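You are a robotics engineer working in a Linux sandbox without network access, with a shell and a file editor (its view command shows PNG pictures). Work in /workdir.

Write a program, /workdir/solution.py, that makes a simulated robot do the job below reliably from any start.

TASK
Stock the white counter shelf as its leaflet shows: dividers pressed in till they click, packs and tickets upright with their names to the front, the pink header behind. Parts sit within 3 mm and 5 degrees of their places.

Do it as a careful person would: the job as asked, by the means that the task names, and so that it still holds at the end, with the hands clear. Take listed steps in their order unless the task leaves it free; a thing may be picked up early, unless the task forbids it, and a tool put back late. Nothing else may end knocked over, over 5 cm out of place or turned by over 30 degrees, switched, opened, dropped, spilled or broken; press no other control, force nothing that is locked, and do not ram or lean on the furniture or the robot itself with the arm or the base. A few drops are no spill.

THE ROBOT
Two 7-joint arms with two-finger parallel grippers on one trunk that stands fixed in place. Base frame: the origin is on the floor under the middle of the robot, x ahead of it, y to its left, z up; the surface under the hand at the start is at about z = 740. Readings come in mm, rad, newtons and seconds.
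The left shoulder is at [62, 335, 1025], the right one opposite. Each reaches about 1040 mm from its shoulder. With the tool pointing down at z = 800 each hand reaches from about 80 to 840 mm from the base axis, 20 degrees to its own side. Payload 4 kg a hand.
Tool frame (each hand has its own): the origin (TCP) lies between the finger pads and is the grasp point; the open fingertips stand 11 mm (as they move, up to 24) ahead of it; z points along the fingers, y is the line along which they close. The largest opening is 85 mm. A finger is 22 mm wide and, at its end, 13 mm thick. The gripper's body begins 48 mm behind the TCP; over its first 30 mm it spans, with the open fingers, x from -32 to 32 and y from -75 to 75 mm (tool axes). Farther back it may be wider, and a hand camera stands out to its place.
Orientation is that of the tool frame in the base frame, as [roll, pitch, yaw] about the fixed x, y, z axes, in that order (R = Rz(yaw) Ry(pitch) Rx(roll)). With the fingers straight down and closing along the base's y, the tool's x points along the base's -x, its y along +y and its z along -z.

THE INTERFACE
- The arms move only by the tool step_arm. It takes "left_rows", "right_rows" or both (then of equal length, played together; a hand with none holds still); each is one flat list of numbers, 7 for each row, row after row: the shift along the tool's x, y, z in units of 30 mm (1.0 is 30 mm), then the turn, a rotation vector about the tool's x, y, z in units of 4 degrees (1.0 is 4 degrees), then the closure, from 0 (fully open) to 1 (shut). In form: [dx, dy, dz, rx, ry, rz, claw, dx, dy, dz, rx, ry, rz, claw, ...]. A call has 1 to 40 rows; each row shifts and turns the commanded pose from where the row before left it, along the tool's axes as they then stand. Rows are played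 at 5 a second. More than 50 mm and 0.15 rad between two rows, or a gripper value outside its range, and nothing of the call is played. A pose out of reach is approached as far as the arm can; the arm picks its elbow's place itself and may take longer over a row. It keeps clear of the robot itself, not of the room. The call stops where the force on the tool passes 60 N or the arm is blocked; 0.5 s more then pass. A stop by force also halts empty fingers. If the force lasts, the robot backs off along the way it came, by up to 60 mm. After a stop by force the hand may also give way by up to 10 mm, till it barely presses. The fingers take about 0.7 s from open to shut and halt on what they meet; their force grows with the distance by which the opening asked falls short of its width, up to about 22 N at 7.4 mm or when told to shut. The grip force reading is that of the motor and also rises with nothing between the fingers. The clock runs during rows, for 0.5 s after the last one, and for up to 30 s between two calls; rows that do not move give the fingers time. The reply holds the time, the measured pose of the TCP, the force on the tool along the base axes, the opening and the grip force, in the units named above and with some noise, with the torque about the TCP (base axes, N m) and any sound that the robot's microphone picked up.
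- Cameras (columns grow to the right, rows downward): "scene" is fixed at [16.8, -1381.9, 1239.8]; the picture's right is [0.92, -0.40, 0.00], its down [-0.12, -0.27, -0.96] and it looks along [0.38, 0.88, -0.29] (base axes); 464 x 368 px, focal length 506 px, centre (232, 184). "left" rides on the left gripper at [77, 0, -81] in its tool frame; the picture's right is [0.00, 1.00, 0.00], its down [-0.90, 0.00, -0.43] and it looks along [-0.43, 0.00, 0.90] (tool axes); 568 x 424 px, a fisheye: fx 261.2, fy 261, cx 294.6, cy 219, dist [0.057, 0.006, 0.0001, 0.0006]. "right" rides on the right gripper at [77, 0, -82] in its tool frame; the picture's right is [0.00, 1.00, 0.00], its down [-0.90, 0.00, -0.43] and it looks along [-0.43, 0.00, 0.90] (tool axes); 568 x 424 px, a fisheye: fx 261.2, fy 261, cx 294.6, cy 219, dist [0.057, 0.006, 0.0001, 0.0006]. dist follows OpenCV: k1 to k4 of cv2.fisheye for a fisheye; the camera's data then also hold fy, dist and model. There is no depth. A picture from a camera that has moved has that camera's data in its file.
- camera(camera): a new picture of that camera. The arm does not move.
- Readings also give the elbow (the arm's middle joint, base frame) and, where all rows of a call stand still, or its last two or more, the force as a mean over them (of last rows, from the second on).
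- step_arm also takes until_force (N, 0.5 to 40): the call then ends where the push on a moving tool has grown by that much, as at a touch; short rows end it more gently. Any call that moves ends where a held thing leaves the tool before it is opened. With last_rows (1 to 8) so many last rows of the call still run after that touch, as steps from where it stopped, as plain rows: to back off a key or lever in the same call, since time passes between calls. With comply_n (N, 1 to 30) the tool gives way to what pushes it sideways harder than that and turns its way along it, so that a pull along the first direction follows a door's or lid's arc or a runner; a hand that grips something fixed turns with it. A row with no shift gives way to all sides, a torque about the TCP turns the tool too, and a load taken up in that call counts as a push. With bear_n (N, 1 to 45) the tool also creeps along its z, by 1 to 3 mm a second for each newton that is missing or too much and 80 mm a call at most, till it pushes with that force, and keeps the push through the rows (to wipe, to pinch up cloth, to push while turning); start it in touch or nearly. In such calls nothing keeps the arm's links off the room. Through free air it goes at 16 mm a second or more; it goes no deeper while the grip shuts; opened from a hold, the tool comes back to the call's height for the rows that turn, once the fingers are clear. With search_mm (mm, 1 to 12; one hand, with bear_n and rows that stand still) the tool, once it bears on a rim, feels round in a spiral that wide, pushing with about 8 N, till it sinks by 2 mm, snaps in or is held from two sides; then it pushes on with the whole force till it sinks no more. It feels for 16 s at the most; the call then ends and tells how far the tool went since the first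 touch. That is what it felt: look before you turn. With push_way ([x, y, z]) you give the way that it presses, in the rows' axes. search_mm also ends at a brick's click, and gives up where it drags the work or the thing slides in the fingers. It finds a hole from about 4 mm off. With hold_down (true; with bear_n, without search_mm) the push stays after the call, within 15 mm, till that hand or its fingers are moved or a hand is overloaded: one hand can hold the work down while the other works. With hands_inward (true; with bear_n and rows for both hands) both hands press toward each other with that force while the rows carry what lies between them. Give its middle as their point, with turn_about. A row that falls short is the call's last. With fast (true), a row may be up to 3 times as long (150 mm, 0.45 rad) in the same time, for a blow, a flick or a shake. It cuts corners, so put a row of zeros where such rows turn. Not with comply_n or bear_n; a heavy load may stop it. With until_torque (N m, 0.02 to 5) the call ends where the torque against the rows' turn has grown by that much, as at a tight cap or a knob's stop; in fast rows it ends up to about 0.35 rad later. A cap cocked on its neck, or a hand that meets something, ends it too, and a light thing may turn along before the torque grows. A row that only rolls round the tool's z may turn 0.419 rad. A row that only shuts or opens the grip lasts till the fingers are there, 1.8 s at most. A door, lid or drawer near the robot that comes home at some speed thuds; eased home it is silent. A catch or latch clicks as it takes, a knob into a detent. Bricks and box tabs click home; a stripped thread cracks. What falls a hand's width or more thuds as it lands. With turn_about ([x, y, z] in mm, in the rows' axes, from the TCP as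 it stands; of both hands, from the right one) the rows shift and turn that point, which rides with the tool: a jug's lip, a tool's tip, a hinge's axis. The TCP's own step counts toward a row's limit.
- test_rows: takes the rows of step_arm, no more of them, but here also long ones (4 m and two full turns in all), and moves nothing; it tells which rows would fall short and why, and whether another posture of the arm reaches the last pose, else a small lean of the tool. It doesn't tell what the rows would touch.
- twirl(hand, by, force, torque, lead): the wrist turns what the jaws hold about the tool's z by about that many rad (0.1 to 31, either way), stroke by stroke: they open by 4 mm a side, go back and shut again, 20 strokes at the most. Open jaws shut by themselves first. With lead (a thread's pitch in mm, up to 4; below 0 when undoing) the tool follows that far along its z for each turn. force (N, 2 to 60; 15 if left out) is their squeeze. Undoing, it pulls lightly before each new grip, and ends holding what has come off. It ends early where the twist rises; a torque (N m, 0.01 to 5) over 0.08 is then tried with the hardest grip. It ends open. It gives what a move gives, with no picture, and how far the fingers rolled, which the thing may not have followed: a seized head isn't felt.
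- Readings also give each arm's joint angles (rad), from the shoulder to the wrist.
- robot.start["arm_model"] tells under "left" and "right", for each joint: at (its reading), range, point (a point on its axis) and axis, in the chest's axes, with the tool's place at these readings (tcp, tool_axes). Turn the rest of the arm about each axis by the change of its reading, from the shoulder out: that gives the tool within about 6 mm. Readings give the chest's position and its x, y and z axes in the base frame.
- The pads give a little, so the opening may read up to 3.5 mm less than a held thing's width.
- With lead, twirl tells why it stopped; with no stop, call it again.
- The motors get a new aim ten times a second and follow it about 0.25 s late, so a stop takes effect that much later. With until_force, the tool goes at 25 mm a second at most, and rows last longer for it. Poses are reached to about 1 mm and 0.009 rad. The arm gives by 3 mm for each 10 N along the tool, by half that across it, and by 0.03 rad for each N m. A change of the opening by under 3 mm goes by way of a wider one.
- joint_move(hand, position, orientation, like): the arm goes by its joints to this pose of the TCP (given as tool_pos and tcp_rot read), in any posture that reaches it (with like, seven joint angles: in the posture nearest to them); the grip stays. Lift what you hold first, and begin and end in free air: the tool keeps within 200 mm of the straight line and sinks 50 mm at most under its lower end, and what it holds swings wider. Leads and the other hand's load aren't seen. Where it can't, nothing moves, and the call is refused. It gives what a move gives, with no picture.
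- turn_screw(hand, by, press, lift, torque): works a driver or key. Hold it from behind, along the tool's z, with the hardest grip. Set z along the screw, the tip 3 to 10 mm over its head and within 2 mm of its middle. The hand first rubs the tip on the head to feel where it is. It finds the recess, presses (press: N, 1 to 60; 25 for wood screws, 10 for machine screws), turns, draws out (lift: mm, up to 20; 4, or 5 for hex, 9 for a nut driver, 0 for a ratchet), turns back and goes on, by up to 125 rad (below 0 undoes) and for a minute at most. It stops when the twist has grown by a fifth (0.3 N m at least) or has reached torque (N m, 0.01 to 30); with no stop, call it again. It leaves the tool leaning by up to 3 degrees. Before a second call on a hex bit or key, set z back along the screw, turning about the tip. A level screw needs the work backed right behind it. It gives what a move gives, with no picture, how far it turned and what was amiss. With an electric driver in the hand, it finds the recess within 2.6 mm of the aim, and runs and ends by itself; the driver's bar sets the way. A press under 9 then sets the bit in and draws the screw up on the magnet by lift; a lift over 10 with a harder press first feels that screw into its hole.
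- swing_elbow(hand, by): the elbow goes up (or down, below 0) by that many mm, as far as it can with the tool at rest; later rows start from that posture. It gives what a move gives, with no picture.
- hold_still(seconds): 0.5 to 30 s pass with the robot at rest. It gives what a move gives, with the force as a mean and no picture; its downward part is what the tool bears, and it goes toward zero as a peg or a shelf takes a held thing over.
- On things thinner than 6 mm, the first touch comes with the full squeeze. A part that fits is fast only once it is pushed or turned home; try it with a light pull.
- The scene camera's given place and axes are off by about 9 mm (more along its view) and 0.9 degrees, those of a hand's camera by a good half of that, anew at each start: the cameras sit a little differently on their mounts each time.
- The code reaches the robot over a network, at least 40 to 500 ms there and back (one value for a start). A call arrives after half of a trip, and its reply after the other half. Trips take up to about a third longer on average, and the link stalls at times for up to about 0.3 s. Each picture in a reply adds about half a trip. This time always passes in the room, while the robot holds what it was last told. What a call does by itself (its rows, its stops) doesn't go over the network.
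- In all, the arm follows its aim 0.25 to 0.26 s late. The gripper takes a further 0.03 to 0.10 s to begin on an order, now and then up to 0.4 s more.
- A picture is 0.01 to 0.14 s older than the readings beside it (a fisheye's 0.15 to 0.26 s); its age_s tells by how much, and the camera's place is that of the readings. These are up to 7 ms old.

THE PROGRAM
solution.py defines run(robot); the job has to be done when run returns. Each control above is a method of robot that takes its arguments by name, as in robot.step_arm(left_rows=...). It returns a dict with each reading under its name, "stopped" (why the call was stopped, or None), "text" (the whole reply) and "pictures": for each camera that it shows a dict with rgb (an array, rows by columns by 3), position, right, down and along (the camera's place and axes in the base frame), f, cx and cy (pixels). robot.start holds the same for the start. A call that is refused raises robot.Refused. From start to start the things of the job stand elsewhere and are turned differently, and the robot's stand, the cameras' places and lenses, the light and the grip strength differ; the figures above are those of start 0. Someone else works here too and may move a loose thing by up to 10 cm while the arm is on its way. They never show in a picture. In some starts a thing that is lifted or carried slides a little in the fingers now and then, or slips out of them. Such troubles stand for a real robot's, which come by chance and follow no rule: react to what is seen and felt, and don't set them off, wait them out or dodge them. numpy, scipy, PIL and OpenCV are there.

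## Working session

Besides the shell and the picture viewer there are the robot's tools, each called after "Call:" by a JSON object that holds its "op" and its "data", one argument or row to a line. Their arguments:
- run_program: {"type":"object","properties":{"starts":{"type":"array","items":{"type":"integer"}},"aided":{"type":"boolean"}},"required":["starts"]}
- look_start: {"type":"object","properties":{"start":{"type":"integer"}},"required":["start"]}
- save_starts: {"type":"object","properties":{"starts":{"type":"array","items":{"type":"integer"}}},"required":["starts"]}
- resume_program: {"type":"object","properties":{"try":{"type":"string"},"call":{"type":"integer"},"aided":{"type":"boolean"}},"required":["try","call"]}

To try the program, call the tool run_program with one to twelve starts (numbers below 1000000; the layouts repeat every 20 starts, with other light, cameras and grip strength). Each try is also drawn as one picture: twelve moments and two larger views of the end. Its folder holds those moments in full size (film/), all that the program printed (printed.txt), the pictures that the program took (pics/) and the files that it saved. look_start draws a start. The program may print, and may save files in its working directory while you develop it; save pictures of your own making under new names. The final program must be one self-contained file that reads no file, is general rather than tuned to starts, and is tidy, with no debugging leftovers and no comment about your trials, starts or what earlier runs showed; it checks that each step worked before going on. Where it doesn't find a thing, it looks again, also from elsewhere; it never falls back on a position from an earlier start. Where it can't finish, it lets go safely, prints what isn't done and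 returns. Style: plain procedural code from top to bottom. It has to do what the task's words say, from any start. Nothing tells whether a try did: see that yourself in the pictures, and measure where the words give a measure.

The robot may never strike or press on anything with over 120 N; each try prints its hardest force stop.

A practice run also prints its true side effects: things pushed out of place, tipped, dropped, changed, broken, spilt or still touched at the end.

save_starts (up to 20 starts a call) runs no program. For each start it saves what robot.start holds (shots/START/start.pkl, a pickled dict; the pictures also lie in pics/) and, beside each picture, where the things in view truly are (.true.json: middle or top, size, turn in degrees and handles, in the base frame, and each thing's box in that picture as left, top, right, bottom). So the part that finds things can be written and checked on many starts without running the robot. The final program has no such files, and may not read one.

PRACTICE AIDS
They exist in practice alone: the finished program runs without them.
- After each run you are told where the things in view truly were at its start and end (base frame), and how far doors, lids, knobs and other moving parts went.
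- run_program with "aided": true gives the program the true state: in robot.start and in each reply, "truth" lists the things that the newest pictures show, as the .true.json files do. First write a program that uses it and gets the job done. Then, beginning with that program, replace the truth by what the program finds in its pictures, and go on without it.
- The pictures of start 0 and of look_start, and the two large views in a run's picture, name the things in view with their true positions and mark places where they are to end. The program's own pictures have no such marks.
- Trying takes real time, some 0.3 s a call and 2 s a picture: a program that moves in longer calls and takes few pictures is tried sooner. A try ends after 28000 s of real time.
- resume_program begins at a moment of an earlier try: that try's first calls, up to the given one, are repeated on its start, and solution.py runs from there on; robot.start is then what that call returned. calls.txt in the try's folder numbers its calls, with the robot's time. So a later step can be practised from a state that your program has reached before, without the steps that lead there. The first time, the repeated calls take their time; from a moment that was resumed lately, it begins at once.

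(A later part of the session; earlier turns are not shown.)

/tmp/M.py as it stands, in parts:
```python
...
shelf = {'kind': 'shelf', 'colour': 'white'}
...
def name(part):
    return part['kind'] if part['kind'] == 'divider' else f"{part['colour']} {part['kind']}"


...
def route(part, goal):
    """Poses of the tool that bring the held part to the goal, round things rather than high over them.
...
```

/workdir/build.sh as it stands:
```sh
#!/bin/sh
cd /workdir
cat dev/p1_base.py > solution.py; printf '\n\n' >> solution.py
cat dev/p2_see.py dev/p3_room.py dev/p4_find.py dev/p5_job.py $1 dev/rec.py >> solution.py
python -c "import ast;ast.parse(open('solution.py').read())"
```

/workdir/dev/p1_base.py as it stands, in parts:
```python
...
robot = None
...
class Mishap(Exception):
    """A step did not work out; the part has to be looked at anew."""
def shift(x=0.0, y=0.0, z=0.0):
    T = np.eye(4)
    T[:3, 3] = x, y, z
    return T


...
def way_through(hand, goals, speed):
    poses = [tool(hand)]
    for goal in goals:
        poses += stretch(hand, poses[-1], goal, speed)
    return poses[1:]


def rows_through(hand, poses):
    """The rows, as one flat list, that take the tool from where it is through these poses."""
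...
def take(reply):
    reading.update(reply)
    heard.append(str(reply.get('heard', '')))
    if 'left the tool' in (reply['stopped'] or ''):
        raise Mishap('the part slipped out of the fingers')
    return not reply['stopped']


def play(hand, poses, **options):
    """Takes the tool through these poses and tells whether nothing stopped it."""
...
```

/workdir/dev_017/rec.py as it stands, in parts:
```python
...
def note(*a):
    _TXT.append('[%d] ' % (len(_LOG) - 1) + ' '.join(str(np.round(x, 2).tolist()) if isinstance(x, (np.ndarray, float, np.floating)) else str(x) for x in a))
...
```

Call:
{"op": "resume_program", "data": {
  "try": "017_start18",
  "call": 125,
  "aided": true
}}

```text
start 18: the program ran to its end; ended at 441 s after 6 calls; force stops 0; side effects: none; picture: runs/020_start18/film.png
truly, at the start (base frame, mm): counter shelf middle [513.0, -107.0, 785.0], turned -90.0 degrees; white travel pack middle [503.0, 298.0, 776.0], turned -56.0 degrees; white travel pack middle [411.0, -387.0, 776.0], turned -87.0 degrees; white lane ticket middle [287.0, 48.0, 766.0], turned -90.0 degrees; yellow travel pack middle [585.0, -503.0, 776.0], turned -161.0 degrees; yellow travel pack middle [384.0, 151.0, 776.0], turned 141.0 degrees; yellow lane ticket middle [287.0, 198.0, 766.0], turned -90.0 degrees; blue travel pack middle [479.0, -500.0, 776.0], turned -89.0 degrees; blue travel pack middle [503.0, 158.0, 776.0], turned -101.0 degrees; blue lane ticket middle [287.0, -27.0, 766.0], turned -90.0 degrees; black travel pack middle [361.0, 273.0, 776.0], turned 83.0 degrees; black travel pack middle [603.0, -399.0, 776.0], turned -71.0 degrees; black lane ticket middle [287.0, 123.0, 766.0], turned -90.0 degrees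; pink header board middle [292.0, -425.0, 779.0], turned -90.0 degrees; lane divider middle [311.0, -131.0, 766.0], turned -52.0 degrees; lane divider middle [286.0, -207.0, 766.0], turned -94.0 degrees
truly, at the end (base frame, mm): counter shelf middle [513.0, -107.0, 785.0], turned -90.0 degrees; white travel pack middle [503.0, 298.0, 776.0], turned -56.0 degrees; white travel pack middle [411.0, -387.0, 776.0], turned -87.0 degrees; white lane ticket middle [287.0, 48.0, 766.0], turned -90.0 degrees; yellow travel pack middle [585.0, -503.0, 776.0], turned -161.0 degrees; yellow travel pack middle [384.0, 151.0, 776.0], turned 141.0 degrees; yellow lane ticket middle [287.0, 198.0, 766.0], turned -90.0 degrees; blue travel pack middle [479.0, -500.0, 776.0], turned -89.0 degrees; blue travel pack middle [503.0, 158.0, 776.0], turned -101.0 degrees; blue lane ticket middle [287.0, -27.0, 766.0], turned -90.0 degrees; black travel pack middle [361.0, 273.0, 776.0], turned 83.0 degrees; black travel pack middle [603.0, -399.0, 776.0], turned -71.0 degrees; black lane ticket middle [287.0, 123.0, 766.0], turned -90.0 degrees; pink header board middle [292.0, -425.0, 779.0], turned -90.0 degrees; lane divider middle [516.0, -203.0, 777.0], turned -89.0 degrees; lane divider middle [285.0, -207.0, 766.0], turned -92.0 degrees
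before 391.0 [ 329.   430.3 1020.5] [0.899, 0.665, 2.04, 1.984, 2.557, -1.515, 0.323] [236.9, 130.8, 1353.8]
after 404.5 [ 329.9  430.  1020. ] [-0.12, -0.016, 0.23, 1.963, 0.01, 1.196, 2.525] [57.0, 335.0, 1445.7]
ight_tool_pos: [346.4, -82.3, 865.0]
right_tcp_rot: [-2.344, 0.002, 0.01]
right_ft_force: [0.5, 0.0, 0.4]
right_wrist_torque: [-0.01, 0.0, 0.01]
right_gripper_width: 0.1
right_grasp_force: 31.4
right_joint angles: [0.291, 0.543, 0.271, 2.372, -1.435, 0.948, 1.26]
right_elbow: [270.6, -271.0, 1383.7]
chest position: [0.0, -0.1, 1024.8]
chest axes: [[1.0, 0.0, 0.0], [0.0, 1.0, 0.0], [0.0, 0.0, 1.0]]
swing 416.6 [450.2 249.9 899.6] [-0.024, 0.408, -0.3, 1.888, 0.155, 0.862, 1.744] [224.6, 341.4, 1414.6]
swing 426.8 [450.1 249.6 899.8] [0.822, 0.487, 0.871, 1.915, -0.45, 0.948, -2.183] [204.7, 186.9, 1394.1]
again 441.3 [ 329.9  430.  1020.1] [-0.08, -0.019, 0.278, 1.967, 0.003, 1.192, 2.541] [53.4, 333.6, 1442.7]
```

```bash
cd /workdir; cat > dev/x12.py <<'E'


# dev: practise recovery by opening the fingers during some carries, and by misplacing some packs
_P = {'divider': 0.45, 'pack': 0.3, 'ticket': 0.4, 'header': 0.6}
_RNG = []
ROUNDS, ATTEMPTS = 2, 3
def _rng():
    if not _RNG:
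        _RNG.append(np.random.default_rng(int(abs(shelf['pose'][0, 3]) * 1000) + 7))
    return _RNG[0]
_carry = carry
def carry(part, goal):
    if part.get('drops', 0) or _rng().random() > _P[part['kind']]:
        if not part.get('drops'):
            part['drops'] = 0
        return _carry(part, goal)
    part['drops'] = 1
    hand = part['hand']
    poses = way_through(hand, route(part, goal), 30)
    k = int(_rng().integers(3, max(4, len(poses) - 1)))
    if k > 36:
        play(hand, poses[:k - 10]); poses = poses[k - 10:]; k = 10
    poses = (poses + poses[-1:] * 4)[:k + 3]
    rows = np.reshape(rows_through(hand, poses), (-1, 7))
    rows[k - 1:, 6] = max(0, 1 - (part['width'] + 16) / 85)
    note('PRACTICE DROP', name(part), k, (poses[k] @ part['held'])[:3, 3])
    take(robot.step_arm(**{hand + '_rows': rows.ravel().tolist()}))
    raise Mishap('practice drop')
_put_in_lane = put_in_lane
def put_in_lane(part):
    if not part.get('skewed') and _rng().random() < 0.15:
        d = _rng().choice([-3.0, 3.0])
        note('PRACTICE SKEW', name(part), d)
        part['held'] = part['held'] @ shift(x=d)
    part['skewed'] = True
    _put_in_lane(part)
E
./build.sh dev/x12.py
```

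```text
(no output)
```

Call:
{"op": "run_program", "data": {
  "starts": [0,1,3,11],
  "aided": true
}}

```text
start 0: the program ran to its end; ended at 2178 s after 858 calls; force stops 0; side effects: none; picture: runs/021_start0/film.png
truly, at the start (base frame, mm): counter shelf middle [505.0, -152.0, 785.0], turned -93.0 degrees; white travel pack middle [542.0, 261.0, 776.0], turned -68.0 degrees; white travel pack middle [412.0, -422.0, 776.0], turned 171.0 degrees; white lane ticket middle [287.0, -2.0, 766.0], turned -90.0 degrees; yellow travel pack middle [634.0, -508.0, 776.0], turned 81.0 degrees; yellow travel pack middle [440.0, 152.0, 776.0], turned 13.0 degrees; yellow lane ticket middle [287.0, 148.0, 766.0], turned -90.0 degrees; blue travel pack middle [447.0, -547.0, 776.0], turned -80.0 degrees; blue travel pack middle [552.0, 118.0, 776.0], turned -108.0 degrees; blue lane ticket middle [287.0, -77.0, 766.0], turned -90.0 degrees; black travel pack middle [444.0, 268.0, 776.0], turned 85.0 degrees; black travel pack middle [521.0, -431.0, 776.0], turned -60.0 degrees; black lane ticket middle [287.0, 73.0, 766.0], turned -90.0 degrees; pink header board middle [292.0, -475.0, 779.0], turned -90.0 degrees; lane divider middle [307.0, -185.0, 766.0], turned -103.0 degrees; lane divider middle [325.0, -245.0, 766.0], turned -89.0 degrees
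truly, at the end (base frame, mm): counter shelf middle [504.0, -152.0, 785.0], turned -93.0 degrees; white travel pack middle [485.0, -7.0, 796.0], turned -93.0 degrees; white travel pack middle [544.0, -9.0, 796.0], turned -93.0 degrees; white lane ticket middle [440.0, -4.0, 769.0], turned -93.0 degrees; yellow travel pack middle [482.0, -102.0, 796.0], turned -93.0 degrees; yellow travel pack middle [538.0, -106.0, 796.0], turned -93.0 degrees; yellow lane ticket middle [435.0, -100.0, 769.0], turned -93.0 degrees; blue travel pack middle [533.0, -201.0, 796.0], turned -93.0 degrees; blue travel pack middle [475.0, -198.0, 796.0], turned -93.0 degrees; blue lane ticket middle [430.0, -196.0, 769.0], turned -93.0 degrees; black travel pack middle [470.0, -294.0, 796.0], turned -93.0 degrees; black travel pack middle [526.0, -298.0, 796.0], turned -93.0 degrees; black lane ticket middle [424.0, -291.0, 769.0], turned -93.0 degrees; pink header board middle [407.0, -220.0, 771.0], turned -90.0 degrees; lane divider middle [512.0, -56.0, 777.0], turned -93.0 degrees; lane divider middle [501.0, -248.0, 777.0], turned -93.0 degrees
Trying again: practice drop.
Trying again: the divider does not stand where it should.
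Trying again: the divider does not stand where it should.
Trying again: practice drop.
Trying again: practice drop.
Trying again: practice drop.
Trying again: practice drop.
Trying again: practice drop.
Trying again: practice drop.
Trying again: practice drop.
Trying again: no hand can take the pink header.
Trying again: no hand can take the pink header.
Trying again: no hand can take the pink header.
Trying again: no hand can take the pink header.
Trying again: no hand can take the pink header.
Trying again: the black ticket is not seen in its place.
Trying again: the black ticket is not seen in its place.
Trying again: the black ticket is not seen in its place.
Not done: pink header, black ticket

start 1: the program ran to its end; ended at 1904 s after 709 calls; force stops 0; side effects: none; picture: runs/021_start1/film.png
truly, at the start (base frame, mm): counter shelf middle [503.0, -94.0, 785.0], turned -90.0 degrees; white travel pack middle [621.0, 264.0, 776.0], turned -115.0 degrees; white travel pack middle [394.0, -350.0, 776.0], turned -96.0 degrees; white lane ticket middle [287.0, 48.0, 766.0], turned -90.0 degrees; yellow travel pack middle [617.0, -472.0, 776.0], turned -109.0 degrees; yellow travel pack middle [364.0, 120.0, 776.0], turned -100.0 degrees; yellow lane ticket middle [287.0, 198.0, 766.0], turned -90.0 degrees; blue travel pack middle [531.0, -500.0, 776.0], turned -87.0 degrees; blue travel pack middle [522.0, 168.0, 776.0], turned -87.0 degrees; blue lane ticket middle [287.0, -27.0, 766.0], turned -90.0 degrees; black travel pack middle [444.0, 289.0, 776.0], turned 139.0 degrees; black travel pack middle [529.0, -371.0, 776.0], turned -90.0 degrees; black lane ticket middle [287.0, 123.0, 766.0], turned -90.0 degrees; pink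 header board middle [292.0, -425.0, 779.0], turned -90.0 degrees; lane divider middle [306.0, -114.0, 766.0], turned -66.0 degrees; lane divider middle [312.0, -197.0, 766.0], turned -101.0 degrees
truly, at the end (base frame, mm): counter shelf middle [503.0, -94.0, 785.0], turned -90.0 degrees; white travel pack middle [475.0, 50.0, 796.0], turned -90.0 degrees; white travel pack middle [535.0, 49.0, 796.0], turned -90.0 degrees; white lane ticket middle [430.0, 49.0, 769.0], turned -90.0 degrees; yellow travel pack middle [476.0, -47.0, 796.0], turned -90.0 degrees; yellow travel pack middle [534.0, -46.0, 796.0], turned -90.0 degrees; yellow lane ticket middle [430.0, -47.0, 769.0], turned -89.0 degrees; blue travel pack middle [476.0, -142.0, 796.0], turned -90.0 degrees; blue travel pack middle [535.0, -143.0, 796.0], turned -90.0 degrees; blue lane ticket middle [430.0, -143.0, 769.0], turned -90.0 degrees; black travel pack middle [477.0, -239.0, 796.0], turned -90.0 degrees; black travel pack middle [534.0, -237.0, 796.0], turned -90.0 degrees; black lane ticket middle [431.0, -238.0, 769.0], turned -90.0 degrees; pink header board middle [573.0, -94.0, 846.0], turned 90.0 degrees; lane divider middle [505.0, -94.0, 777.0], turned -90.0 degrees; lane divider middle [505.0, -190.0, 777.0], turned -90.0 degrees
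truly, parts that move: pink tray right inner wall turns from 90 (shut) to 0 (open) degrees: 0 at the start, 0 to 0 on the way, 0 at the end
Trying again: practice drop.
Trying again: practice drop.
Trying again: the divider does not stand where it should.
Trying again: the divider does not stand where it should.
Trying again: practice drop.
Trying again: practice drop.
Trying again: practice drop.
The shelf is stocked.

start 3: the program ran to its end; ended at 3495 s after 1256 calls; force stops 0; side effects: none; picture: runs/021_start3/film.png
truly, at the start (base frame, mm): counter shelf middle [574.0, -143.0, 785.0], turned -89.0 degrees; white travel pack middle [681.0, 212.0, 776.0], turned -87.0 degrees; white travel pack middle [480.0, -413.0, 776.0], turned -105.0 degrees; white lane ticket middle [337.0, -2.0, 766.0], turned -90.0 degrees; yellow travel pack middle [701.0, -479.0, 776.0], turned 79.0 degrees; yellow travel pack middle [399.0, 118.0, 776.0], turned -88.0 degrees; yellow lane ticket middle [337.0, 148.0, 766.0], turned -90.0 degrees; blue travel pack middle [600.0, -523.0, 776.0], turned -94.0 degrees; blue travel pack middle [531.0, 148.0, 776.0], turned -58.0 degrees; blue lane ticket middle [337.0, -77.0, 766.0], turned -90.0 degrees; black travel pack middle [475.0, 278.0, 776.0], turned -134.0 degrees; black travel pack middle [623.0, -405.0, 776.0], turned 104.0 degrees; black lane ticket middle [337.0, 73.0, 766.0], turned -90.0 degrees; pink header board middle [342.0, -475.0, 779.0], turned -90.0 degrees; lane divider middle [353.0, -184.0, 766.0], turned -92.0 degrees; lane divider middle [402.0, -254.0, 766.0], turned -101.0 degrees
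truly, at the end (base frame, mm): counter shelf middle [574.0, -143.0, 785.0], turned -89.0 degrees; white travel pack middle [546.0, 1.0, 796.0], turned -82.0 degrees; white travel pack middle [602.0, 1.0, 796.0], turned -89.0 degrees; white lane ticket middle [499.0, -1.0, 769.0], turned -89.0 degrees; yellow travel pack middle [548.0, -96.0, 796.0], turned -92.0 degrees; yellow travel pack middle [603.0, -95.0, 796.0], turned -89.0 degrees; yellow lane ticket middle [501.0, -97.0, 769.0], turned -89.0 degrees; blue travel pack middle [607.0, -190.0, 796.0], turned -89.0 degrees; blue travel pack middle [548.0, -193.0, 796.0], turned -89.0 degrees; blue lane ticket middle [502.0, -193.0, 769.0], turned -89.0 degrees; black travel pack middle [549.0, -287.0, 796.0], turned -89.0 degrees; black travel pack middle [608.0, -287.0, 796.0], turned -89.0 degrees; black lane ticket middle [511.0, -290.0, 769.0], turned -89.0 degrees; pink header board middle [644.0, -141.0, 846.0], turned 91.0 degrees; lane divider middle [576.0, -143.0, 777.0], turned -89.0 degrees; lane divider middle [578.0, -239.0, 777.0], turned -89.0 degrees
truly, parts that move: pink tray right front ear turns from 90 (shut) to 0 (open) degrees: 0 at the start, 0 to 0 on the way, 0 at the end
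Trying again: practice drop.
Trying again: practice drop.
Trying again: practice drop.
Trying again: practice drop.
Trying again: the part slipped out of the fingers.
Trying again: practice drop.
Trying again: practice drop.
Trying again: no hand can take the white ticket.
Trying again: no hand can take the white ticket.
Trying again: no hand can take the white ticket.
Trying again: no hand can take the black ticket.
Trying again: practice drop.
Trying again: the black ticket is not seen in its place.
Trying again: the black ticket is not where it was.
Trying again: no hand can take the black ticket.
Trying again: no hand can take the black ticket.
Trying again: the part slipped out of the fingers.
Trying again: practice drop.
Trying again: the part slipped out of the fingers.
Not done: white pack, black ticket

start 11: the program ran to its end; ended at 3328 s after 1212 calls; force stops 0; side effects: none; picture: runs/021_start11/film.png
truly, at the start (base frame, mm): counter shelf middle [506.0, -199.0, 785.0], turned -90.0 degrees; white travel pack middle [615.0, 172.0, 776.0], turned -58.0 degrees; white travel pack middle [386.0, -471.0, 776.0], turned -70.0 degrees; white lane ticket middle [287.0, -52.0, 766.0], turned -90.0 degrees; yellow travel pack middle [642.0, -522.0, 776.0], turned -133.0 degrees; yellow travel pack middle [377.0, 22.0, 776.0], turned -80.0 degrees; yellow lane ticket middle [287.0, 98.0, 766.0], turned -90.0 degrees; blue travel pack middle [499.0, -581.0, 776.0], turned -86.0 degrees; blue travel pack middle [509.0, 109.0, 776.0], turned 136.0 degrees; blue lane ticket middle [287.0, -127.0, 766.0], turned -90.0 degrees; black travel pack middle [406.0, 169.0, 776.0], turned 86.0 degrees; black travel pack middle [530.0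, -483.0, 776.0], turned -166.0 degrees; black lane ticket middle [287.0, 23.0, 766.0], turned -90.0 degrees; pink header board middle [292.0, -525.0, 779.0], turned -90.0 degrees; lane divider middle [342.0, -206.0, 766.0], turned -76.0 degrees; lane divider middle [286.0, -287.0, 766.0], turned -70.0 degrees
truly, at the end (base frame, mm): counter shelf middle [506.0, -199.0, 785.0], turned -90.0 degrees; white travel pack middle [479.0, -54.0, 796.0], turned -90.0 degrees; white travel pack middle [537.0, -53.0, 796.0], turned -90.0 degrees; white lane ticket middle [433.0, -55.0, 769.0], turned -90.0 degrees; yellow travel pack middle [721.0, -522.0, 776.0], turned -134.0 degrees; yellow travel pack middle [537.0, -151.0, 796.0], turned -90.0 degrees; yellow lane ticket middle [434.0, -151.0, 769.0], turned -90.0 degrees; blue travel pack middle [539.0, -245.0, 796.0], turned -90.0 degrees; blue travel pack middle [480.0, -248.0, 796.0], turned -90.0 degrees; blue lane ticket middle [434.0, -247.0, 769.0], turned -89.0 degrees; black travel pack middle [480.0, -343.0, 796.0], turned -90.0 degrees; black travel pack middle [539.0, -343.0, 796.0], turned -89.0 degrees; black lane ticket middle [435.0, -343.0, 769.0], turned -90.0 degrees; pink header board middle [576.0, -198.0, 846.0], turned 90.0 degrees; lane divider middle [509.0, -295.0, 777.0], turned -90.0 degrees; lane divider middle [508.0, -199.0, 777.0], turned -89.0 degrees
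Trying again: practice drop.
Trying again: practice drop.
Trying again: the part slipped out of the fingers.
Trying again: practice drop.
Trying again: the left hand fell short.
Trying again: the part slipped out of the fingers.
Trying again: practice drop.
Trying again: practice drop.
Trying again: the yellow pack is not where it was.
Trying again: the yellow pack was not found.
Trying again: the yellow pack was not found.
Trying again: practice drop.
Trying again: practice drop.
Trying again: the yellow pack was not found.
Trying again: the yellow pack was not found.
Trying again: the yellow pack was not found.
Trying again: no hand can take the black ticket.
Trying again: no hand can take the black ticket.
Trying again: no hand can take the black ticket.
Trying again: no hand can take the yellow ticket.
Trying again: the yellow ticket is not seen in its place.
Trying again: the yellow ticket was not found.
Trying again: the yellow ticket was not found.
Trying again: no hand can take the yellow ticket.
Trying again: the fingers missed the yellow ticket.
Not done: yellow pack, yellow ticket
```

```bash
cd /workdir; cat > tools/ev.py <<'E'
"""the notes round mishaps, without routine lines"""
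import sys,re
run=sys.argv[1]; L=open(f'/workdir/runs/{run}/notes.txt').read().split('\n')
a=int(sys.argv[2]) if len(sys.argv)>2 else 0; b=int(sys.argv[3]) if len(sys.argv)>3 else 10**6
skip=sys.argv[4].split(',') if len(sys.argv)>4 else ['fits','shelf check','route','match','  then','neighbours []','   >>']
for l in L:
    m=re.match(r'\[(\d+)\] (.*)',l)
    if not m: print(l[:200]); continue
    if a<=int(m[1])<=b and not m[2].startswith(tuple(skip)): print(l[:190])
E
grep -h "END" runs/021_*/notes.txt; for s in 0 1 3 11; do echo == $s; grep -E "PRACTICE|MISHAP|DROPPED|again|upset|dragged" runs/021_start$s/notes.txt | grep -v "practice drop" | grep -v "left again"| cut -c1-170; done
```

```text
[858] END real 2373.97 cpu 164.72 sim 2178.3
[709] END real 1988.43 cpu 108.76 sim 1904.2
[1212] END real 3284.57 cpu 277.17 sim 3327.8
[1256] END real 3358.61 cpu 214.32 sim 3494.4
== 0
[68] PRACTICE DROP divider 26 [476.65, -240.48, 812.0]
[75] MISHAP the divider does not stand where it should
[82] MISHAP the divider does not stand where it should
[151] again divider [303.94, -173.56, 766.0] -93.17 0.0 0.88 T[0.4, 0.1, 0.0] y0 t0
[222] dragged white pack [0.47, -1.78, 0.0] [-0.12, -0.11, -0.18] [0.0, -0.2, -0.1] [0.0, 1.5, 2.7] NOW [545.0, -8.0, 796.0] yaw -93.0 tilt 0
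[235] dragged white pack [-1.01, -2.05, 0.0] [0.23, -0.79, -0.18] [-0.2, -1.2, -0.3] [0.2, -0.4, 3.1] NOW [544.0, -9.0, 796.0] yaw -93.0 tilt 0
[247] PRACTICE DROP black pack 10 [390.89, -289.41, 819.18]
[249] DROPPED black pack [390.41, -289.73, 822.45] 0.0 NOW [387.0, -301.0, 776.0] yaw -93.0 tilt 0
[260] again black pack [386.86, -299.84, 775.75] -92.9 0.0 0.58 T[1.2, 0.2, 0.2] y-0 t0
[269] again black pack [386.78, -299.86, 775.75] -92.78 0.0 0.57 T[1.1, 0.3, 0.2] y-0 t0
[306] PRACTICE DROP blue pack 13 [387.19, -366.31, 815.83]
[308] DROPPED blue pack [368.24, -318.9, 815.55] 0.0 NOW [394.0, -443.0, 776.0] yaw -87.0 tilt 0
[319] again blue pack [393.51, -442.09, 775.75] -86.43 0.0 0.83 T[0.9, 0.4, 0.2] y-1 t0
[328] again blue pack [393.55, -441.95, 775.75] -86.29 0.0 0.83 T[1.1, 0.4, 0.2] y-1 t0
[365] PRACTICE DROP yellow pack 20 [391.91, 46.08, 821.78]
[367] DROPPED yellow pack [393.33, 46.22, 820.45] 0.1 NOW [394.0, 45.0, 776.0] yaw 11.0 tilt 0
[378] again yellow pack [394.1, 45.58, 775.75] 10.87 0.0 0.82 T[-0.2, -0.6, 0.2] y0 t0
[413] dragged yellow pack [1.15, -1.89, 0.0] [2.16, -0.41, -0.18] [0.9, -0.6, 0.0] [-0.5, 1.4, 3.8] NOW [538.0, -106.0, 796.0] yaw -93.0 tilt 0
[426] PRACTICE DROP blue pack 5 [551.36, 119.78, 815.87]
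[428] DROPPED blue pack [534.25, 118.93, 814.75] 0.2 NOW [564.0, 126.0, 776.0] yaw -98.0 tilt 0
[439] again blue pack [564.18, 126.78, 775.75] -97.96 0.0 0.85 T[0.8, -0.1, 0.2] y-0 t0
[477] PRACTICE SKEW yellow pack 3.0
[507] dragged yellow pack [1.28, -3.67, 0.0] [1.08, 0.83, 0.02] [1.8, -3.1, -0.3] [-0.8, 1.7, 4.1] NOW [482.0, -101.0, 796.0] yaw -93.0 tilt 0
[519] PRACTICE DROP black pack 6 [443.38, 262.99, 815.83]
[521] DROPPED black pack [436.5, 232.75, 815.29] 0.1 NOW [445.0, 245.0, 776.0] yaw 71.0 tilt 0
[532] again black pack [444.57, 245.65, 775.75] 70.68 0.0 0.64 T[-0.5, -0.6, 0.2] y0 t0
[642]    >> stopped in row 3 (right hand): it sank and bears again, or is held from two sides; the com ['the right tool went since the first touch: [0.8, -1.8, -10.6]']
[683] PRACTICE DROP yellow ticket 31 [431.48, -97.93, 804.0]
[685] DROPPED yellow ticket [433.5, -99.49, 803.8] 0.1 NOW [421.0, -121.0, 758.0] yaw -94.0 tilt 0
[696] again yellow ticket [456.36, 22.37, 777.64] 66.01 27.4 0.51 T[-139.8, -23.8, 45.7] y20 t0
[705] again yellow ticket [453.42, 13.66, 782.19] -111.53 7.22 0.5 T[139.0, 19.8, -6.6] y18 t0
[714] again yellow ticket [433.34, -117.54, 790.01] 85.17 152.86 0.53 T[3.4, -3.9, 34.1] y1 t0
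[723] again yellow ticket [421.59, -120.08, 758.52] -93.36 0.0 0.7 T[1.0, -0.5, -0.5] y-1 t0
[759] PRACTICE DROP pink header 28 [406.13, -220.44, 880.5]
[761] DROPPED pink header [406.61, -221.27, 880.5] 0.0 NOW [407.0, -220.0, 771.0] yaw -90.0 tilt 0
[771] again pink header [406.78, -219.85, 771.64] -89.82 0.0 0.93 T[0.1, 0.2, -0.6] y-0 t0
[771] MISHAP no hand can take the pink header
[780] again pink header [406.53, -219.64, 771.16] -89.87 0.0 0.96 T[0.4, 0.5, -0.2] y-0 t0
[780] MISHAP no hand can take the pink header
[789] again pink header [406.39, -219.74, 771.35] -89.89 0.0 0.96 T[0.3, 0.6, -0.3] y-0 t0
[789] MISHAP no hand can take the pink header
[798] again pink header [406.67, -219.67, 771.25] -89.87 0.0 0.96 T[0.3, 0.3, -0.2] y-0 t0
[798] MISHAP no hand can take the pink header
[807] again pink header [406.33, -219.56, 771.28] -89.87 0.0 0.96 T[0.4, 0.7, -0.3] y-0 t0
[807] MISHAP no hand can take the pink header
[819] MISHAP the black ticket is not seen in its place
[829] again black ticket [424.41, -291.24, 769.0] -92.98 0.0 0.5699999928474426 T[-0.2, -0.4, 0.0] y-0 t0
[838] again black ticket [424.41, -291.24, 769.0] -92.98 0.0 0.6600000262260437 T[-0.2, -0.4, 0.0] y-0 t0
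[842] MISHAP the black ticket is not seen in its place
[852] again black ticket [424.57, -291.08, 769.0] -92.95 0.0 0.6000000238418579 T[-0.1, -0.6, 0.0] y-0 t0
[857] MISHAP the black ticket is not seen in its place
== 1
[66] PRACTICE DROP divider 25 [392.09, -188.14, 812.0]
[68] DROPPED divider [451.61, -189.88, 811.9] 0.0 NOW [360.0, -188.0, 766.0] yaw -89.0 tilt 0
[79] again divider [359.49, -188.76, 766.0] 90.77 0.0 0.76 T[0.8, -0.5, 0.0] y0 t0
[88] again divider [359.36, -188.64, 766.0] -89.23 0.0 0.71 T[-0.6, 0.6, 0.0] y0 t0
[146] PRACTICE DROP divider 36 [493.49, -0.99, 812.0]
[154] MISHAP the divider does not stand where it should
[160] MISHAP the divider does not stand where it should
[173] again divider [379.23, -38.34, 767.06] 0.46 0.0 0.88 T[125.3, -56.7, 9.9] y90 t0
[202] PRACTICE DROP white pack 10 [396.25, 38.93, 865.25]
[204] DROPPED white pack [396.84, 47.4, 864.45] 0.2 NOW [396.0, 23.0, 776.0] yaw -91.0 tilt 0
[214] again white pack [394.97, 21.65, 775.75] -91.04 0.0 0.86 T[-1.4, 1.0, 0.2] y0 t0
[326] PRACTICE SKEW blue pack -3.0
[355] dragged blue pack [1.91, 2.88, 0.0] [0.86, -0.15, -0.38] [1.6, 2.3, -0.1] [-0.4, -0.3, 3.5] NOW [535.0, -143.0, 796.0] yaw -90.0 tilt 0
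[451] PRACTICE DROP black pack 10 [349.96, -127.75, 821.79]
[453] DROPPED black pack [350.7, -127.59, 822.05] 0.1 NOW [353.0, -126.0, 776.0] yaw -143.0 tilt 0
[464] again black pack [352.28, -126.74, 775.75] -142.95 0.0 0.56 T[-1.0, -0.2, 0.2] y-0 t0
[473] again black pack [352.17, -126.98, 775.75] -142.9 0.0 0.57 T[-1.3, -0.3, 0.2] y-0 t0
[510] PRACTICE DROP white pack 3 [619.37, 264.49, 811.33]
[512] DROPPED white pack [621.0, 264.37, 817.05] 0.1 NOW [619.0, 265.0, 776.0] yaw -114.0 tilt 0
[523] again white pack [618.16, 266.34, 775.75] -114.09 0.0 0.86 T[0.9, 1.3, 0.2] y0 t0
[644]    >> stopped in row 3 (right hand): it sank and bears again, or is held from two sides; the com ['the right tool went since the first touch: [-2.6, 0.5, -11.1]']
== 3
[66] PRACTICE DROP divider 22 [544.81, -241.6, 812.0]
[84] again divider [406.72, -243.21, 766.0] 90.89 0.0 0.87 T[0.2, -0.3, 0.0] y0 t0
[110] PRACTICE DROP divider 3 [352.43, -184.44, 801.58]
[112] DROPPED divider [352.42, -184.28, 806.2] 0.1 NOW [352.0, -184.0, 766.0] yaw -91.0 tilt 0
[123] again divider [351.41, -184.98, 766.0] -90.75 0.0 0.89 T[-1.0, 0.6, 0.0] y-0 t0
[252] PRACTICE SKEW blue pack -3.0
[282] dragged blue pack [1.34, 3.36, 0.0] [-0.0, -0.41, -0.68] [1.6, 3.1, 0.2] [-0.3, -0.3, 3.8] NOW [607.0, -191.0, 796.0] yaw -89.0 tilt 0
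[294] PRACTICE DROP blue pack 10 [468.69, -183.76, 815.75]
[296] DROPPED blue pack [469.33, -191.73, 815.65] 0.0 NOW [471.0, -152.0, 776.0] yaw -87.0 tilt 0
[307] again blue pack [470.0, -152.39, 775.75] -86.44 0.0 0.83 T[-0.3, 1.0, 0.2] y-1 t0
[343] PRACTICE DROP yellow pack 10 [457.92, -375.42, 815.79]
[345] DROPPED yellow pack [457.83, -376.13, 815.65] 0.0 NOW [462.0, -376.0, 776.0] yaw 175.0 tilt 0
[356] again yellow pack [461.62, -376.49, 775.75] 175.14 0.0 0.65 T[-0.3, -0.5, 0.2] y-0 t0
[366] MISHAP the part slipped out of the fingers
[367] DROPPED yellow pack [461.55, -376.99, 815.95] 0.1 NOW [462.0, -378.0, 776.0] yaw -175.0 tilt 0
[378] again yellow pack [461.44, -377.96, 775.75] -175.29 0.0 0.67 T[-0.6, 0.1, 0.2] y0 t0
[435] PRACTICE DROP white pack 7 [679.25, 212.5, 815.75]
[437] DROPPED white pack [664.67, 206.11, 816.85] 0.0 NOW [680.0, 209.0, 776.0] yaw -86.0 tilt 0
[448] again white pack [678.46, 210.23, 775.75] -86.1 0.0 0.84 T[1.3, 1.5, 0.2] y0 t0
[501] PRACTICE DROP blue ticket 27 [501.71, -192.28, 804.0]
[503] DROPPED blue ticket [501.44, -193.71, 800.28] 0.0 NOW [469.0, -192.0, 741.0] yaw -89.0 tilt 90
[514] again blue ticket [468.52, -193.09, 740.89] -111.45 86.18 0.82 T[-1.1, 0.1, -0.5] y22 t90
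[519] dragged blue ticket [-22.34, 8.78, 0.0] [-0.32, -0.21, -0.41] [-21.6, 9.4, -0.2] [0.3, 0.2, 3.1] NOW [453.0, -185.0, 741.0] yaw -89.0 tilt 90
[529] again blue ticket [452.49, -185.59, 741.7] -91.48 84.55 0.89 T[-0.6, -0.7, 0.4] y2 t90
[568] MISHAP no hand can take the white ticket
[578] again white ticket [336.54, -3.02, 766.0] -89.88 0.0 0.78 T[-1.0, 0.5, 0.0] y-0 t0
[578] MISHAP no hand can take the white ticket
[587] again white ticket [337.14, -3.02, 765.93] -89.89 0.0 0.85 T[-1.0, -0.1, 0.1] y-0 t0
[587] MISHAP no hand can take the white ticket
[587] MISHAP no hand can take the black ticket
[596] again black ticket [336.55, 72.04, 766.0] -89.6 0.0 0.69 T[-1.0, 0.5, 0.0] y-0 t0
[601] PRACTICE DROP black ticket 31 [466.37, -224.59, 804.0]
[603] DROPPED black ticket [492.52, -270.85, 802.69] 0.0 NOW [439.0, -176.0, 758.0] yaw -89.0 tilt 0
[614] again black ticket [438.47, -176.17, 754.45] -89.43 0.0 0.66 T[-0.2, 0.5, 3.5] y0 t0
[623] again black ticket [439.05, -175.81, 753.92] -89.7 0.0 0.57 T[0.2, -0.1, 4.1] y1 t0
[640]    >> stopped in row 3 (right hand): it sank and bears again, or is held from two sides; the com ['the right tool went since the first touch: [-3.8, 0.5, -11.0]']
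[645]    >> stopped in row 3 (right hand): it sank and bears again, or is held from two sides; the com ['the right tool went since the first touch: [1.0, -1.0, -5.8]']
[651] MISHAP the black ticket is not seen in its place
[678] again black ticket [504.45, -288.54, 769.0] -88.81 0.0 0.28999999165534973 T[1.6, 6.5, 0.0] y-0 t0
[687] again black ticket [509.21, -290.97, 769.0] -91.35 0.0 0.66 T[-1.0, 1.8, 0.0] y2 t0
[690] MISHAP the black ticket is not where it was
[700] again black ticket [511.77, -290.98, 762.95] -88.05 7.98 0.68 T[-0.4, -0.1, 6.2] y-1 t0
[700] MISHAP no hand can take the black ticket
[709] again black ticket [511.7, -291.16, 762.4] -88.2 6.57 0.69 T[-0.6, -0.1, 6.7] y-1 t0
[709] MISHAP no hand can take the black ticket
[718] again white ticket [336.75, -3.77, 766.0] -89.65 0.0 0.83 T[-0.8, 0.3, 0.0] y-0 t0
[749] MISHAP the part slipped out of the fingers
[750] DROPPED pink header [471.72, -212.31, 821.9] 0.1 NOW [466.0, -222.0, 771.0] yaw -90.0 tilt 0
[761] again pink header [465.98, -222.47, 770.58] -90.22 0.0 0.96 T[-0.5, 0.0, 0.4] y0 t0
[766] PRACTICE DROP pink header 15 [501.33, -197.02, 840.16]
[768] DROPPED pink header [501.09, -196.45, 864.98] 0.0 NOW [461.0, -198.0, 748.0] yaw -85.0 tilt 100
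[778] again pink header [460.83, -198.43, 747.59] 93.82 99.45 0.95 T[-0.4, 0.4, -0.3] y1 t100
[787] MISHAP the part slipped out of the fingers
[803] again pink header [463.7, -165.19, 741.94] -90.8 86.8 0.89 T[-0.2, 0.0, 0.7] y1 t90
[808] dragged pink header [-34.36, 20.48, 0.0] [-0.4, -1.21, -0.68] [-34.1, 21.2, -0.1] [-0.1, -0.2, 2.8] NOW [430.0, -143.0, 742.0] yaw -86.0 tilt 90
[818] again pink header [429.14, -143.6, 741.78] -96.5 89.24 0.94 T[-0.6, 0.2, 0.1] y10 t90
[877] dragged white pack [-1.52, -2.34, 0.0] [0.73, 0.04, -0.38] [-1.5, -2.0, 0.1] [0.1, 0.3, 3.5] NOW [550.0, 5.0, 796.0] yaw -82.0 tilt 0
[890] dragged white pack [-6.86, -1.41, 0.0] [-0.47, -0.11, -0.18] [-5.9, -0.6, -0.3] [1.1, -0.7, 2.8] NOW [544.0, 4.0, 796.0] yaw -82.0 tilt 0
[905] dragged white pack [0.56, -0.47, 0.0] [0.23, 0.8, -0.18] [0.7, -0.3, 0.1] [-0.1, 1.3, 1.7] NOW [545.0, 5.0, 796.0] yaw -82.0 tilt 0
[916] dragged white pack [-1.39, -0.73, 0.0] [1.03, -0.16, -0.28] [-1.4, -1.0, 0.0] [1.3, -1.0, 3.0] NOW [545.0, 5.0, 796.0] yaw -82.0 tilt 0
[931] dragged white pack [-0.21, -0.93, 0.0] [0.84, 0.44, -0.38] [-0.7, -0.5, 0.1] [-0.7, -0.5, 1.1] NOW [544.0, 4.0, 796.0] yaw -82.0 tilt 0
[942] dragged white pack [-0.04, -0.39, 0.0] [-0.53, 0.08, -0.28] [0.3, -0.1, 0.0] [-0.1, -0.3, 3.0] NOW [545.0, 5.0, 796.0] yaw -82.0 tilt 0
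[953] dragged white pack [0.18, -0.26, 0.0] [0.03, 0.22, -0.38] [0.0, 0.0, -0.1] [0.3, -0.5, 2.9] NOW [544.0, 4.0, 796.0] yaw -82.0 tilt 0
[968] dragged white pack [0.77, -3.11, 0.0] [0.3, -0.03, -0.18] [0.3, -1.9, -0.2] [-0.3, 1.8, 4.2] NOW [545.0, 2.0, 796.0] yaw -82.0 tilt 0
[980] dragged white pack [0.93, -0.6, 0.0] [-0.09, -0.73, -0.18] [0.1, -0.1, 0.0] [-1.0, -0.4, 4.1] NOW [545.0, 2.0, 796.0] yaw -83.0 tilt 0
[991] dragged white pack [0.42, -0.77, 0.0] [0.12, 0.5, -0.28] [0.3, -0.9, -0.2] [-0.2, 1.0, 1.4] NOW [545.0, 1.0, 796.0] yaw -83.0 tilt 0
[1003] again white pack [544.57, 0.15, 795.75] -82.75 0.0 0.73 T[-0.8, 0.5, 0.2] y-0 t0
[1010] dragged white pack [-0.21, 0.07, 0.0] [0.53, 0.55, -0.38] [0.1, 0.2, -0.1] [0.5, -1.0, 1.8] NOW [545.0, 1.0, 796.0] yaw -82.0 tilt 0
[1025] dragged white pack [0.28, -0.03, 0.0] [-0.3, -0.05, -0.28] [0.8, -0.1, -0.1] [-0.7, 0.1, 1.3] NOW [546.0, 1.0, 796.0] yaw -83.0 tilt 0
[1036] dragged white pack [-0.85, 0.17, 0.0] [-0.16, 0.05, -0.48] [-0.4, 1.1, 0.1] [0.5, 0.2, 1.5] NOW [545.0, 1.0, 796.0] yaw -82.0 tilt 0
[1047] dragged white pack [-0.59, -0.52, 0.0] [0.24, 0.66, -0.28] [-0.4, -0.5, 0.0] [0.5, 0.6, 1.7] NOW [545.0, 1.0, 796.0] yaw -82.0 tilt 0
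[1060] dragged white pack [0.39, 0.81, 0.0] [0.28, 0.48, -0.28] [0.0, 0.0, 0.0] [0.3, -1.1, 2.3] NOW [545.0, 0.0, 796.0] yaw -82.0 tilt 0
[1073] dragged white pack [-0.49, 0.17, 0.0] [0.22, 0.68, -0.28] [-0.4, -0.3, -0.1] [0.0, 0.9, 1.3] NOW [545.0, 0.0, 796.0] yaw -82.0 tilt 0
[1084] dragged white pack [-0.27, 0.75, 0.0] [-0.11, 0.56, -0.28] [0.1, 0.0, 0.0] [-1.5, 0.4, 2.6] NOW [545.0, 0.0, 796.0] yaw -82.0 tilt 0
[1095] dragged white pack [-0.19, 0.54, 0.0] [-0.24, -0.26, -0.38] [0.4, 0.9, 0.0] [0.1, 0.3, 2.0] NOW [546.0, 1.0, 796.0] yaw -82.0 tilt 0
[1106] dragged white pack [-0.42, -0.15, 0.0] [0.08, 0.16, -0.18] [0.0, 0.0, -0.1] [-0.1, 0.0, 2.1] NOW [545.0, 1.0, 796.0] yaw -82.0 tilt 0
[1117] dragged white pack [-0.35, -0.32, 0.0] [-0.37, -0.38, -0.38] [0.1, 0.1, 0.0] [0.0, -0.3, 2.2] NOW [545.0, 1.0, 796.0] yaw -82.0 tilt 0
[1132] again white pack [544.98, 0.42, 795.75] -82.39 0.0 0.73 T[-0.6, 0.1, 0.2] y0 t0
[1141] dragged white pack [-0.62, -0.36, 0.0] [-0.88, 0.18, -0.28] [-0.5, -0.5, 0.0] [-0.2, 2.2, 2.1] NOW [546.0, 1.0, 796.0] yaw -82.0 tilt 0
[1152] dragged white pack [-0.39, 0.21, 0.0] [0.3, 0.05, -0.38] [0.1, 0.1, -0.1] [-0.5, -1.3, 2.0] NOW [546.0, 1.0, 796.0] yaw -82.0 tilt 0
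[1163] dragged white pack [-0.52, 0.24, 0.0] [0.7, 0.08, -0.58] [-0.5, 0.5, 0.1] [0.3, -0.7, 2.3] NOW [545.0, 1.0, 796.0] yaw -82.0 tilt 0
[1174] dragged white pack [0.38, -0.37, 0.0] [0.29, 0.67, -0.28] [0.1, 0.1, 0.0] [-1.2, -0.3, 2.0] NOW [545.0, 1.0, 796.0] yaw -82.0 tilt 0
[1186] dragged white pack [0.04, -0.68, 0.0] [-0.37, 0.06, -0.28] [0.0, 0.0, 0.0] [-1.2, 0.0, 0.6] NOW [545.0, 1.0, 796.0] yaw -82.0 tilt 0
[1198] dragged white pack [-0.12, -0.73, 0.0] [-0.29, -0.19, -0.28] [0.1, -0.6, 0.1] [-1.2, 0.7, 2.7] NOW [546.0, 1.0, 796.0] yaw -82.0 tilt 0
[1210] dragged white pack [-1.27, -0.61, 0.0] [0.12, -0.17, -0.38] [-0.9, -0.2, 0.0] [0.4, 0.0, 3.4] NOW [545.0, 1.0, 796.0] yaw -82.0 tilt 0
[1223] dragged white pack [0.43, 0.14, 0.0] [0.13, 0.07, -0.28] [0.0, 0.1, -0.1] [-0.8, 0.1, 2.2] NOW [545.0, 1.0, 796.0] yaw -82.0 tilt 0
[1235] dragged white pack [0.49, 0.17, 0.0] [1.07, 0.41, -0.28] [1.0, -0.2, 0.1] [0.1, -0.7, 2.4] NOW [546.0, 1.0, 796.0] yaw -82.0 tilt 0
[1246] dragged white pack [-1.12, -0.39, 0.0] [0.54, 0.15, -0.38] [0.0, 0.1, -0.1] [0.4, 0.2, 2.6] NOW [546.0, 1.0, 796.0] yaw -82.0 tilt 0
== 11
[66] PRACTICE DROP divider 11 [420.85, -249.08, 812.0]
[68] DROPPED divider [467.16, -274.55, 813.7] 0.1 NOW [372.0, -225.0, 772.0] yaw -74.0 tilt 6
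[79] again divider [372.56, -224.86, 773.31] 106.25 5.23 0.83 T[0.0, 0.7, -1.2] y-0 t6
[88] again divider [372.25, -223.97, 771.95] -73.65 5.06 0.81 T[0.9, -0.5, 0.1] y-0 t6
[119] PRACTICE DROP divider 24 [377.16, -242.01, 812.0]
[121] DROPPED divider [376.63, -241.49, 811.8] 0.2 NOW [373.0, -245.0, 777.0] yaw -82.0 tilt 11
[132] again divider [373.28, -243.7, 777.32] -82.1 10.98 0.84 T[0.3, -0.4, -0.3] y0 t11
[140] MISHAP the part slipped out of the fingers
[141] DROPPED divider [374.16, -243.44, 821.73] 0.0 NOW [373.0, -244.0, 777.0] yaw -82.0 tilt 11
[152] again divider [373.54, -243.82, 777.36] -82.43 10.9 0.84 T[0.1, -0.6, -0.3] y0 t11
[178] PRACTICE DROP divider 14 [361.29, -201.73, 806.02]
[180] DROPPED divider [362.52, -199.18, 805.2] 0.0 NOW [508.0, -199.0, 777.0] yaw -89.0 tilt 0
[191] again divider [352.01, -185.35, 747.84] 98.42 79.7 0.91 T[-35.8, -152.2, -30.4] y-7 t0
[199] MISHAP the left hand fell short
[223] again divider [321.85, -239.8, 744.2] 97.52 97.61 0.94 T[-35.8, -189.7, 11.5] y-7 t0
[232] MISHAP the part slipped out of the fingers
[249] again divider [359.94, -168.48, 748.17] 91.22 91.86 0.83 T[-33.4, -146.2, -34.8] y-0 t0
[258] again divider [359.66, -168.75, 747.96] 91.05 90.62 0.82 T[-34.0, -146.6, -33.3] y-0 t0
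[340] PRACTICE DROP yellow pack 12 [389.78, -118.16, 815.87]
[342] DROPPED yellow pack [391.26, -136.14, 816.15] 0.0 NOW [350.0, -88.0, 762.0] yaw -89.0 tilt 90
[353] again yellow pack [350.28, -88.15, 762.0] 90.31 90.0 0.78 T[0.1, 0.0, -0.3] y1 t90
[401] again yellow pack [408.33, 54.12, 775.75] -179.6 0.0 0.69 T[0.3, 0.1, 0.2] y-0 t180
[461] PRACTICE DROP blue pack 14 [397.1, -427.11, 816.08]
[463] DROPPED blue pack [393.85, -420.16, 815.75] 0.3 NOW [418.0, -453.0, 776.0] yaw -87.0 tilt 0
[474] again blue pack [418.88, -452.54, 775.75] -87.1 0.0 0.82 T[0.4, -0.9, 0.2] y0 t0
[505] MISHAP the yellow pack is not where it was
[515] again yellow pack [721.92, -521.01, 775.75] -134.32 0.0 0.73 T[1.3, 0.0, 0.2] y0 t0
[528] again yellow pack [656.16, -577.57, 775.75] 11.84 0.0 0.0 T[74.9, 41.1, 0.2] y34 t0
[542] again yellow pack [452.46, -575.33, 775.75] 76.4 0.0 0.0 T[115.0, -248.5, 0.2] y-30 t0
[552] again yellow pack [447.72, -617.74, 775.75] 94.73 0.0 0.0 T[72.9, -280.2, 0.2] y-49 t0
[552] MISHAP the yellow pack was not found
[563] again yellow pack [590.3, -416.74, 775.75] -139.89 0.0 0.0 T[-32.1, 164.7, 0.2] y6 t0
[573] again yellow pack [656.57, -446.91, 846.26] -87.54 3.39 0.09 T[78.9, 65.0, -65.4] y-46 t0
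[584] again yellow pack [442.42, -438.14, 775.75] -58.25 0.0 0.0 T[217.9, 192.8, 0.2] y-76 t0
[594] again yellow pack [513.85, -442.28, 775.75] -57.24 0.0 0.0 T[179.1, 131.1, 0.2] y-77 t0
[594] MISHAP the yellow pack was not found
[628] PRACTICE DROP black pack 19 [391.59, 23.31, 815.82]
[630] DROPPED black pack [393.55, 23.97, 815.35] 0.1 NOW [391.0, 17.0, 776.0] yaw 87.0 tilt 0
[641] again black pack [391.83, 16.97, 775.75] 87.28 0.0 0.67 T[-0.0, 0.8, 0.2] y-0 t0
[698] PRACTICE DROP white pack 33 [392.1, 33.4, 821.75]
[700] DROPPED white pack [393.46, 5.57, 821.95] 0.0 NOW [390.0, 41.0, 776.0] yaw -85.0 tilt 0
[711] again white pack [391.03, 41.87, 775.75] -84.49 0.0 0.85 T[0.8, -1.1, 0.2] y-1 t0
[752] again yellow pack [585.29, -439.06, 775.75] -168.81 0.0 0.0 T[-117.0, 107.7, 0.2] y35 t0
[762] again yellow pack [637.46, -426.34, 851.52] 91.37 69.47 0.11 T[-125.6, -54.8, 55.3] y-45 t0
[773] again yellow pack [434.49, -442.1, 775.75] -45.33 0.0 0.0 T[258.3, 147.6, 0.2] y-89 t0
[783] again yellow pack [449.87, -450.4, 775.75] 96.57 0.0 0.0 T[-102.1, -261.2, 0.2] y-51 t0
[783] MISHAP the yellow pack was not found
[794] again yellow pack [587.57, -443.14, 775.75] -178.34 0.0 0.0 T[-131.1, 82.7, 0.2] y44 t0
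[804] again yellow pack [628.72, -427.43, 860.83] 60.85 76.76 0.08 T[31.8, 49.4, -145.6] y-15 t0
[815] again yellow pack [438.87, -440.54, 775.75] 107.53 0.0 0.0 T[-162.6, -244.5, 0.2] y-62 t0
[825] again yellow pack [473.52, -432.99, 775.75] 23.48 0.0 0.0 T[191.5, -180.2, 0.2] y23 t0
[825] MISHAP the yellow pack was not found
[836] again yellow pack [587.44, -443.6, 775.75] -177.24 0.0 0.0 T[-129.6, 84.7, 0.2] y43 t0
[846] again yellow pack [632.76, -425.59, 872.53] -76.44 5.45 0.1 T[119.0, 70.7, -85.1] y-58 t0
[857] again yellow pack [441.64, -443.5, 775.75] -49.21 0.0 0.0 T[242.0, 160.2, 0.2] y-85 t0
[867] again yellow pack [447.94, -474.52, 775.75] -89.63 0.0 0.0 T[49.2, 272.7, 0.2] y-44 t0
[867] MISHAP the yellow pack was not found
[917] MISHAP no hand can take the black ticket
[927] again black ticket [289.23, 23.46, 763.67] -88.14 0.0 0.7 T[0.4, -2.2, 2.3] y-2 t0
[927] MISHAP no hand can take the black ticket
[936] again black ticket [289.21, 23.14, 766.0] -86.59 0.0 0.67 T[0.0, -2.2, 0.0] y-3 t0
[936] MISHAP no hand can take the black ticket
[936] MISHAP no hand can take the yellow ticket
[945] again yellow ticket [287.71, 97.8, 766.0] -89.75 0.0 0.72 T[-0.2, -0.7, 0.0] y-0 t0
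[963]    >> stopped in row 3 (right hand): it sank and bears again, or is held from two sides; the com ['the right tool went since the first touch: [-0.3, 0.0, -8.7]']
[969] MISHAP the yellow ticket is not seen in its place
[979] again yellow ticket [451.8, -40.32, 786.0] -88.95 0.0 0.64 T[110.3, -19.8, -17.0] y-1 t0
[988] again yellow ticket [450.89, -32.98, 786.0] -120.33 0.0 0.49 T[110.4, 45.0, -17.0] y30 t0
[997] again yellow ticket [449.54, -40.87, 786.0] -83.46 0.0 0.53 T[107.6, -28.0, -17.0] y-7 t0
[1006] again yellow ticket [450.89, -31.06, 786.0] -81.55 0.0 0.44 T[116.2, -34.3, -17.0] y-8 t0
[1006] MISHAP the yellow ticket was not found
[1015] again yellow ticket [451.53, -38.66, 786.0] -88.55 0.0 0.63 T[111.9, -20.4, -17.0] y-1 t0
[1024] again yellow ticket [449.52, -37.51, 786.0] -76.71 0.0 0.48 T[106.9, -41.2, -17.0] y-13 t0
[1033] again yellow ticket [442.64, -50.97, 799.46] -97.48 27.51 0.63 T[84.4, 14.0, -60.7] y7 t0
[1042] again yellow ticket [450.02, -35.27, 786.0] -76.89 0.0 0.48 T[109.1, -41.9, -17.0] y-13 t0
[1042] MISHAP the yellow ticket was not found
[1051] again yellow ticket [451.97, -38.7, 786.0] -89.03 0.0 0.64 T[112.0, -19.9, -17.0] y-1 t0
[1060] again yellow ticket [452.18, -37.27, 786.0] -80.57 0.0 0.47 T[109.2, -36.6, -17.0] y-9 t0
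[1069] again yellow ticket [447.69, -37.3, 785.02] -86.89 17.18 0.65 T[114.6, -15.4, -0.6] y-3 t0
[1078] again yellow ticket [449.11, -34.43, 786.0] -78.19 0.0 0.54 T[111.0, -38.6, -17.0] y-12 t0
[1078] MISHAP no hand can take the yellow ticket
[1088] again yellow ticket [443.13, -33.59, 768.32] -90.43 11.6 0.63 T[114.9, -8.2, 24.3] y0 t0
[1094] dragged yellow ticket [-51.73, 30.39, 0.0] [-0.53, 0.79, 1.34] [-51.9, 30.1, -17.3] [0.0, -0.1, 0.4] NOW [434.0, -151.0, 769.0] yaw -90.0 tilt 0
[1104] again yellow ticket [441.61, -35.02, 788.05] -93.06 0.0 0.52 T[116.2, -1.4, -19.1] y3 t0
[1113] again yellow ticket [451.26, -25.23, 789.77] -124.11 11.53 0.42 T[113.8, 59.2, -8.8] y34 t0
[1122] again yellow ticket [441.73, -43.83, 787.5] -91.42 12.93 0.66 T[108.7, -8.2, -1.7] y1 t0
[1130] MISHAP the fingers missed the yellow ticket
[1140] again black ticket [289.21, 23.19, 766.0] -86.73 0.0 0.66 T[0.1, -2.2, 0.0] y-3 t0
```

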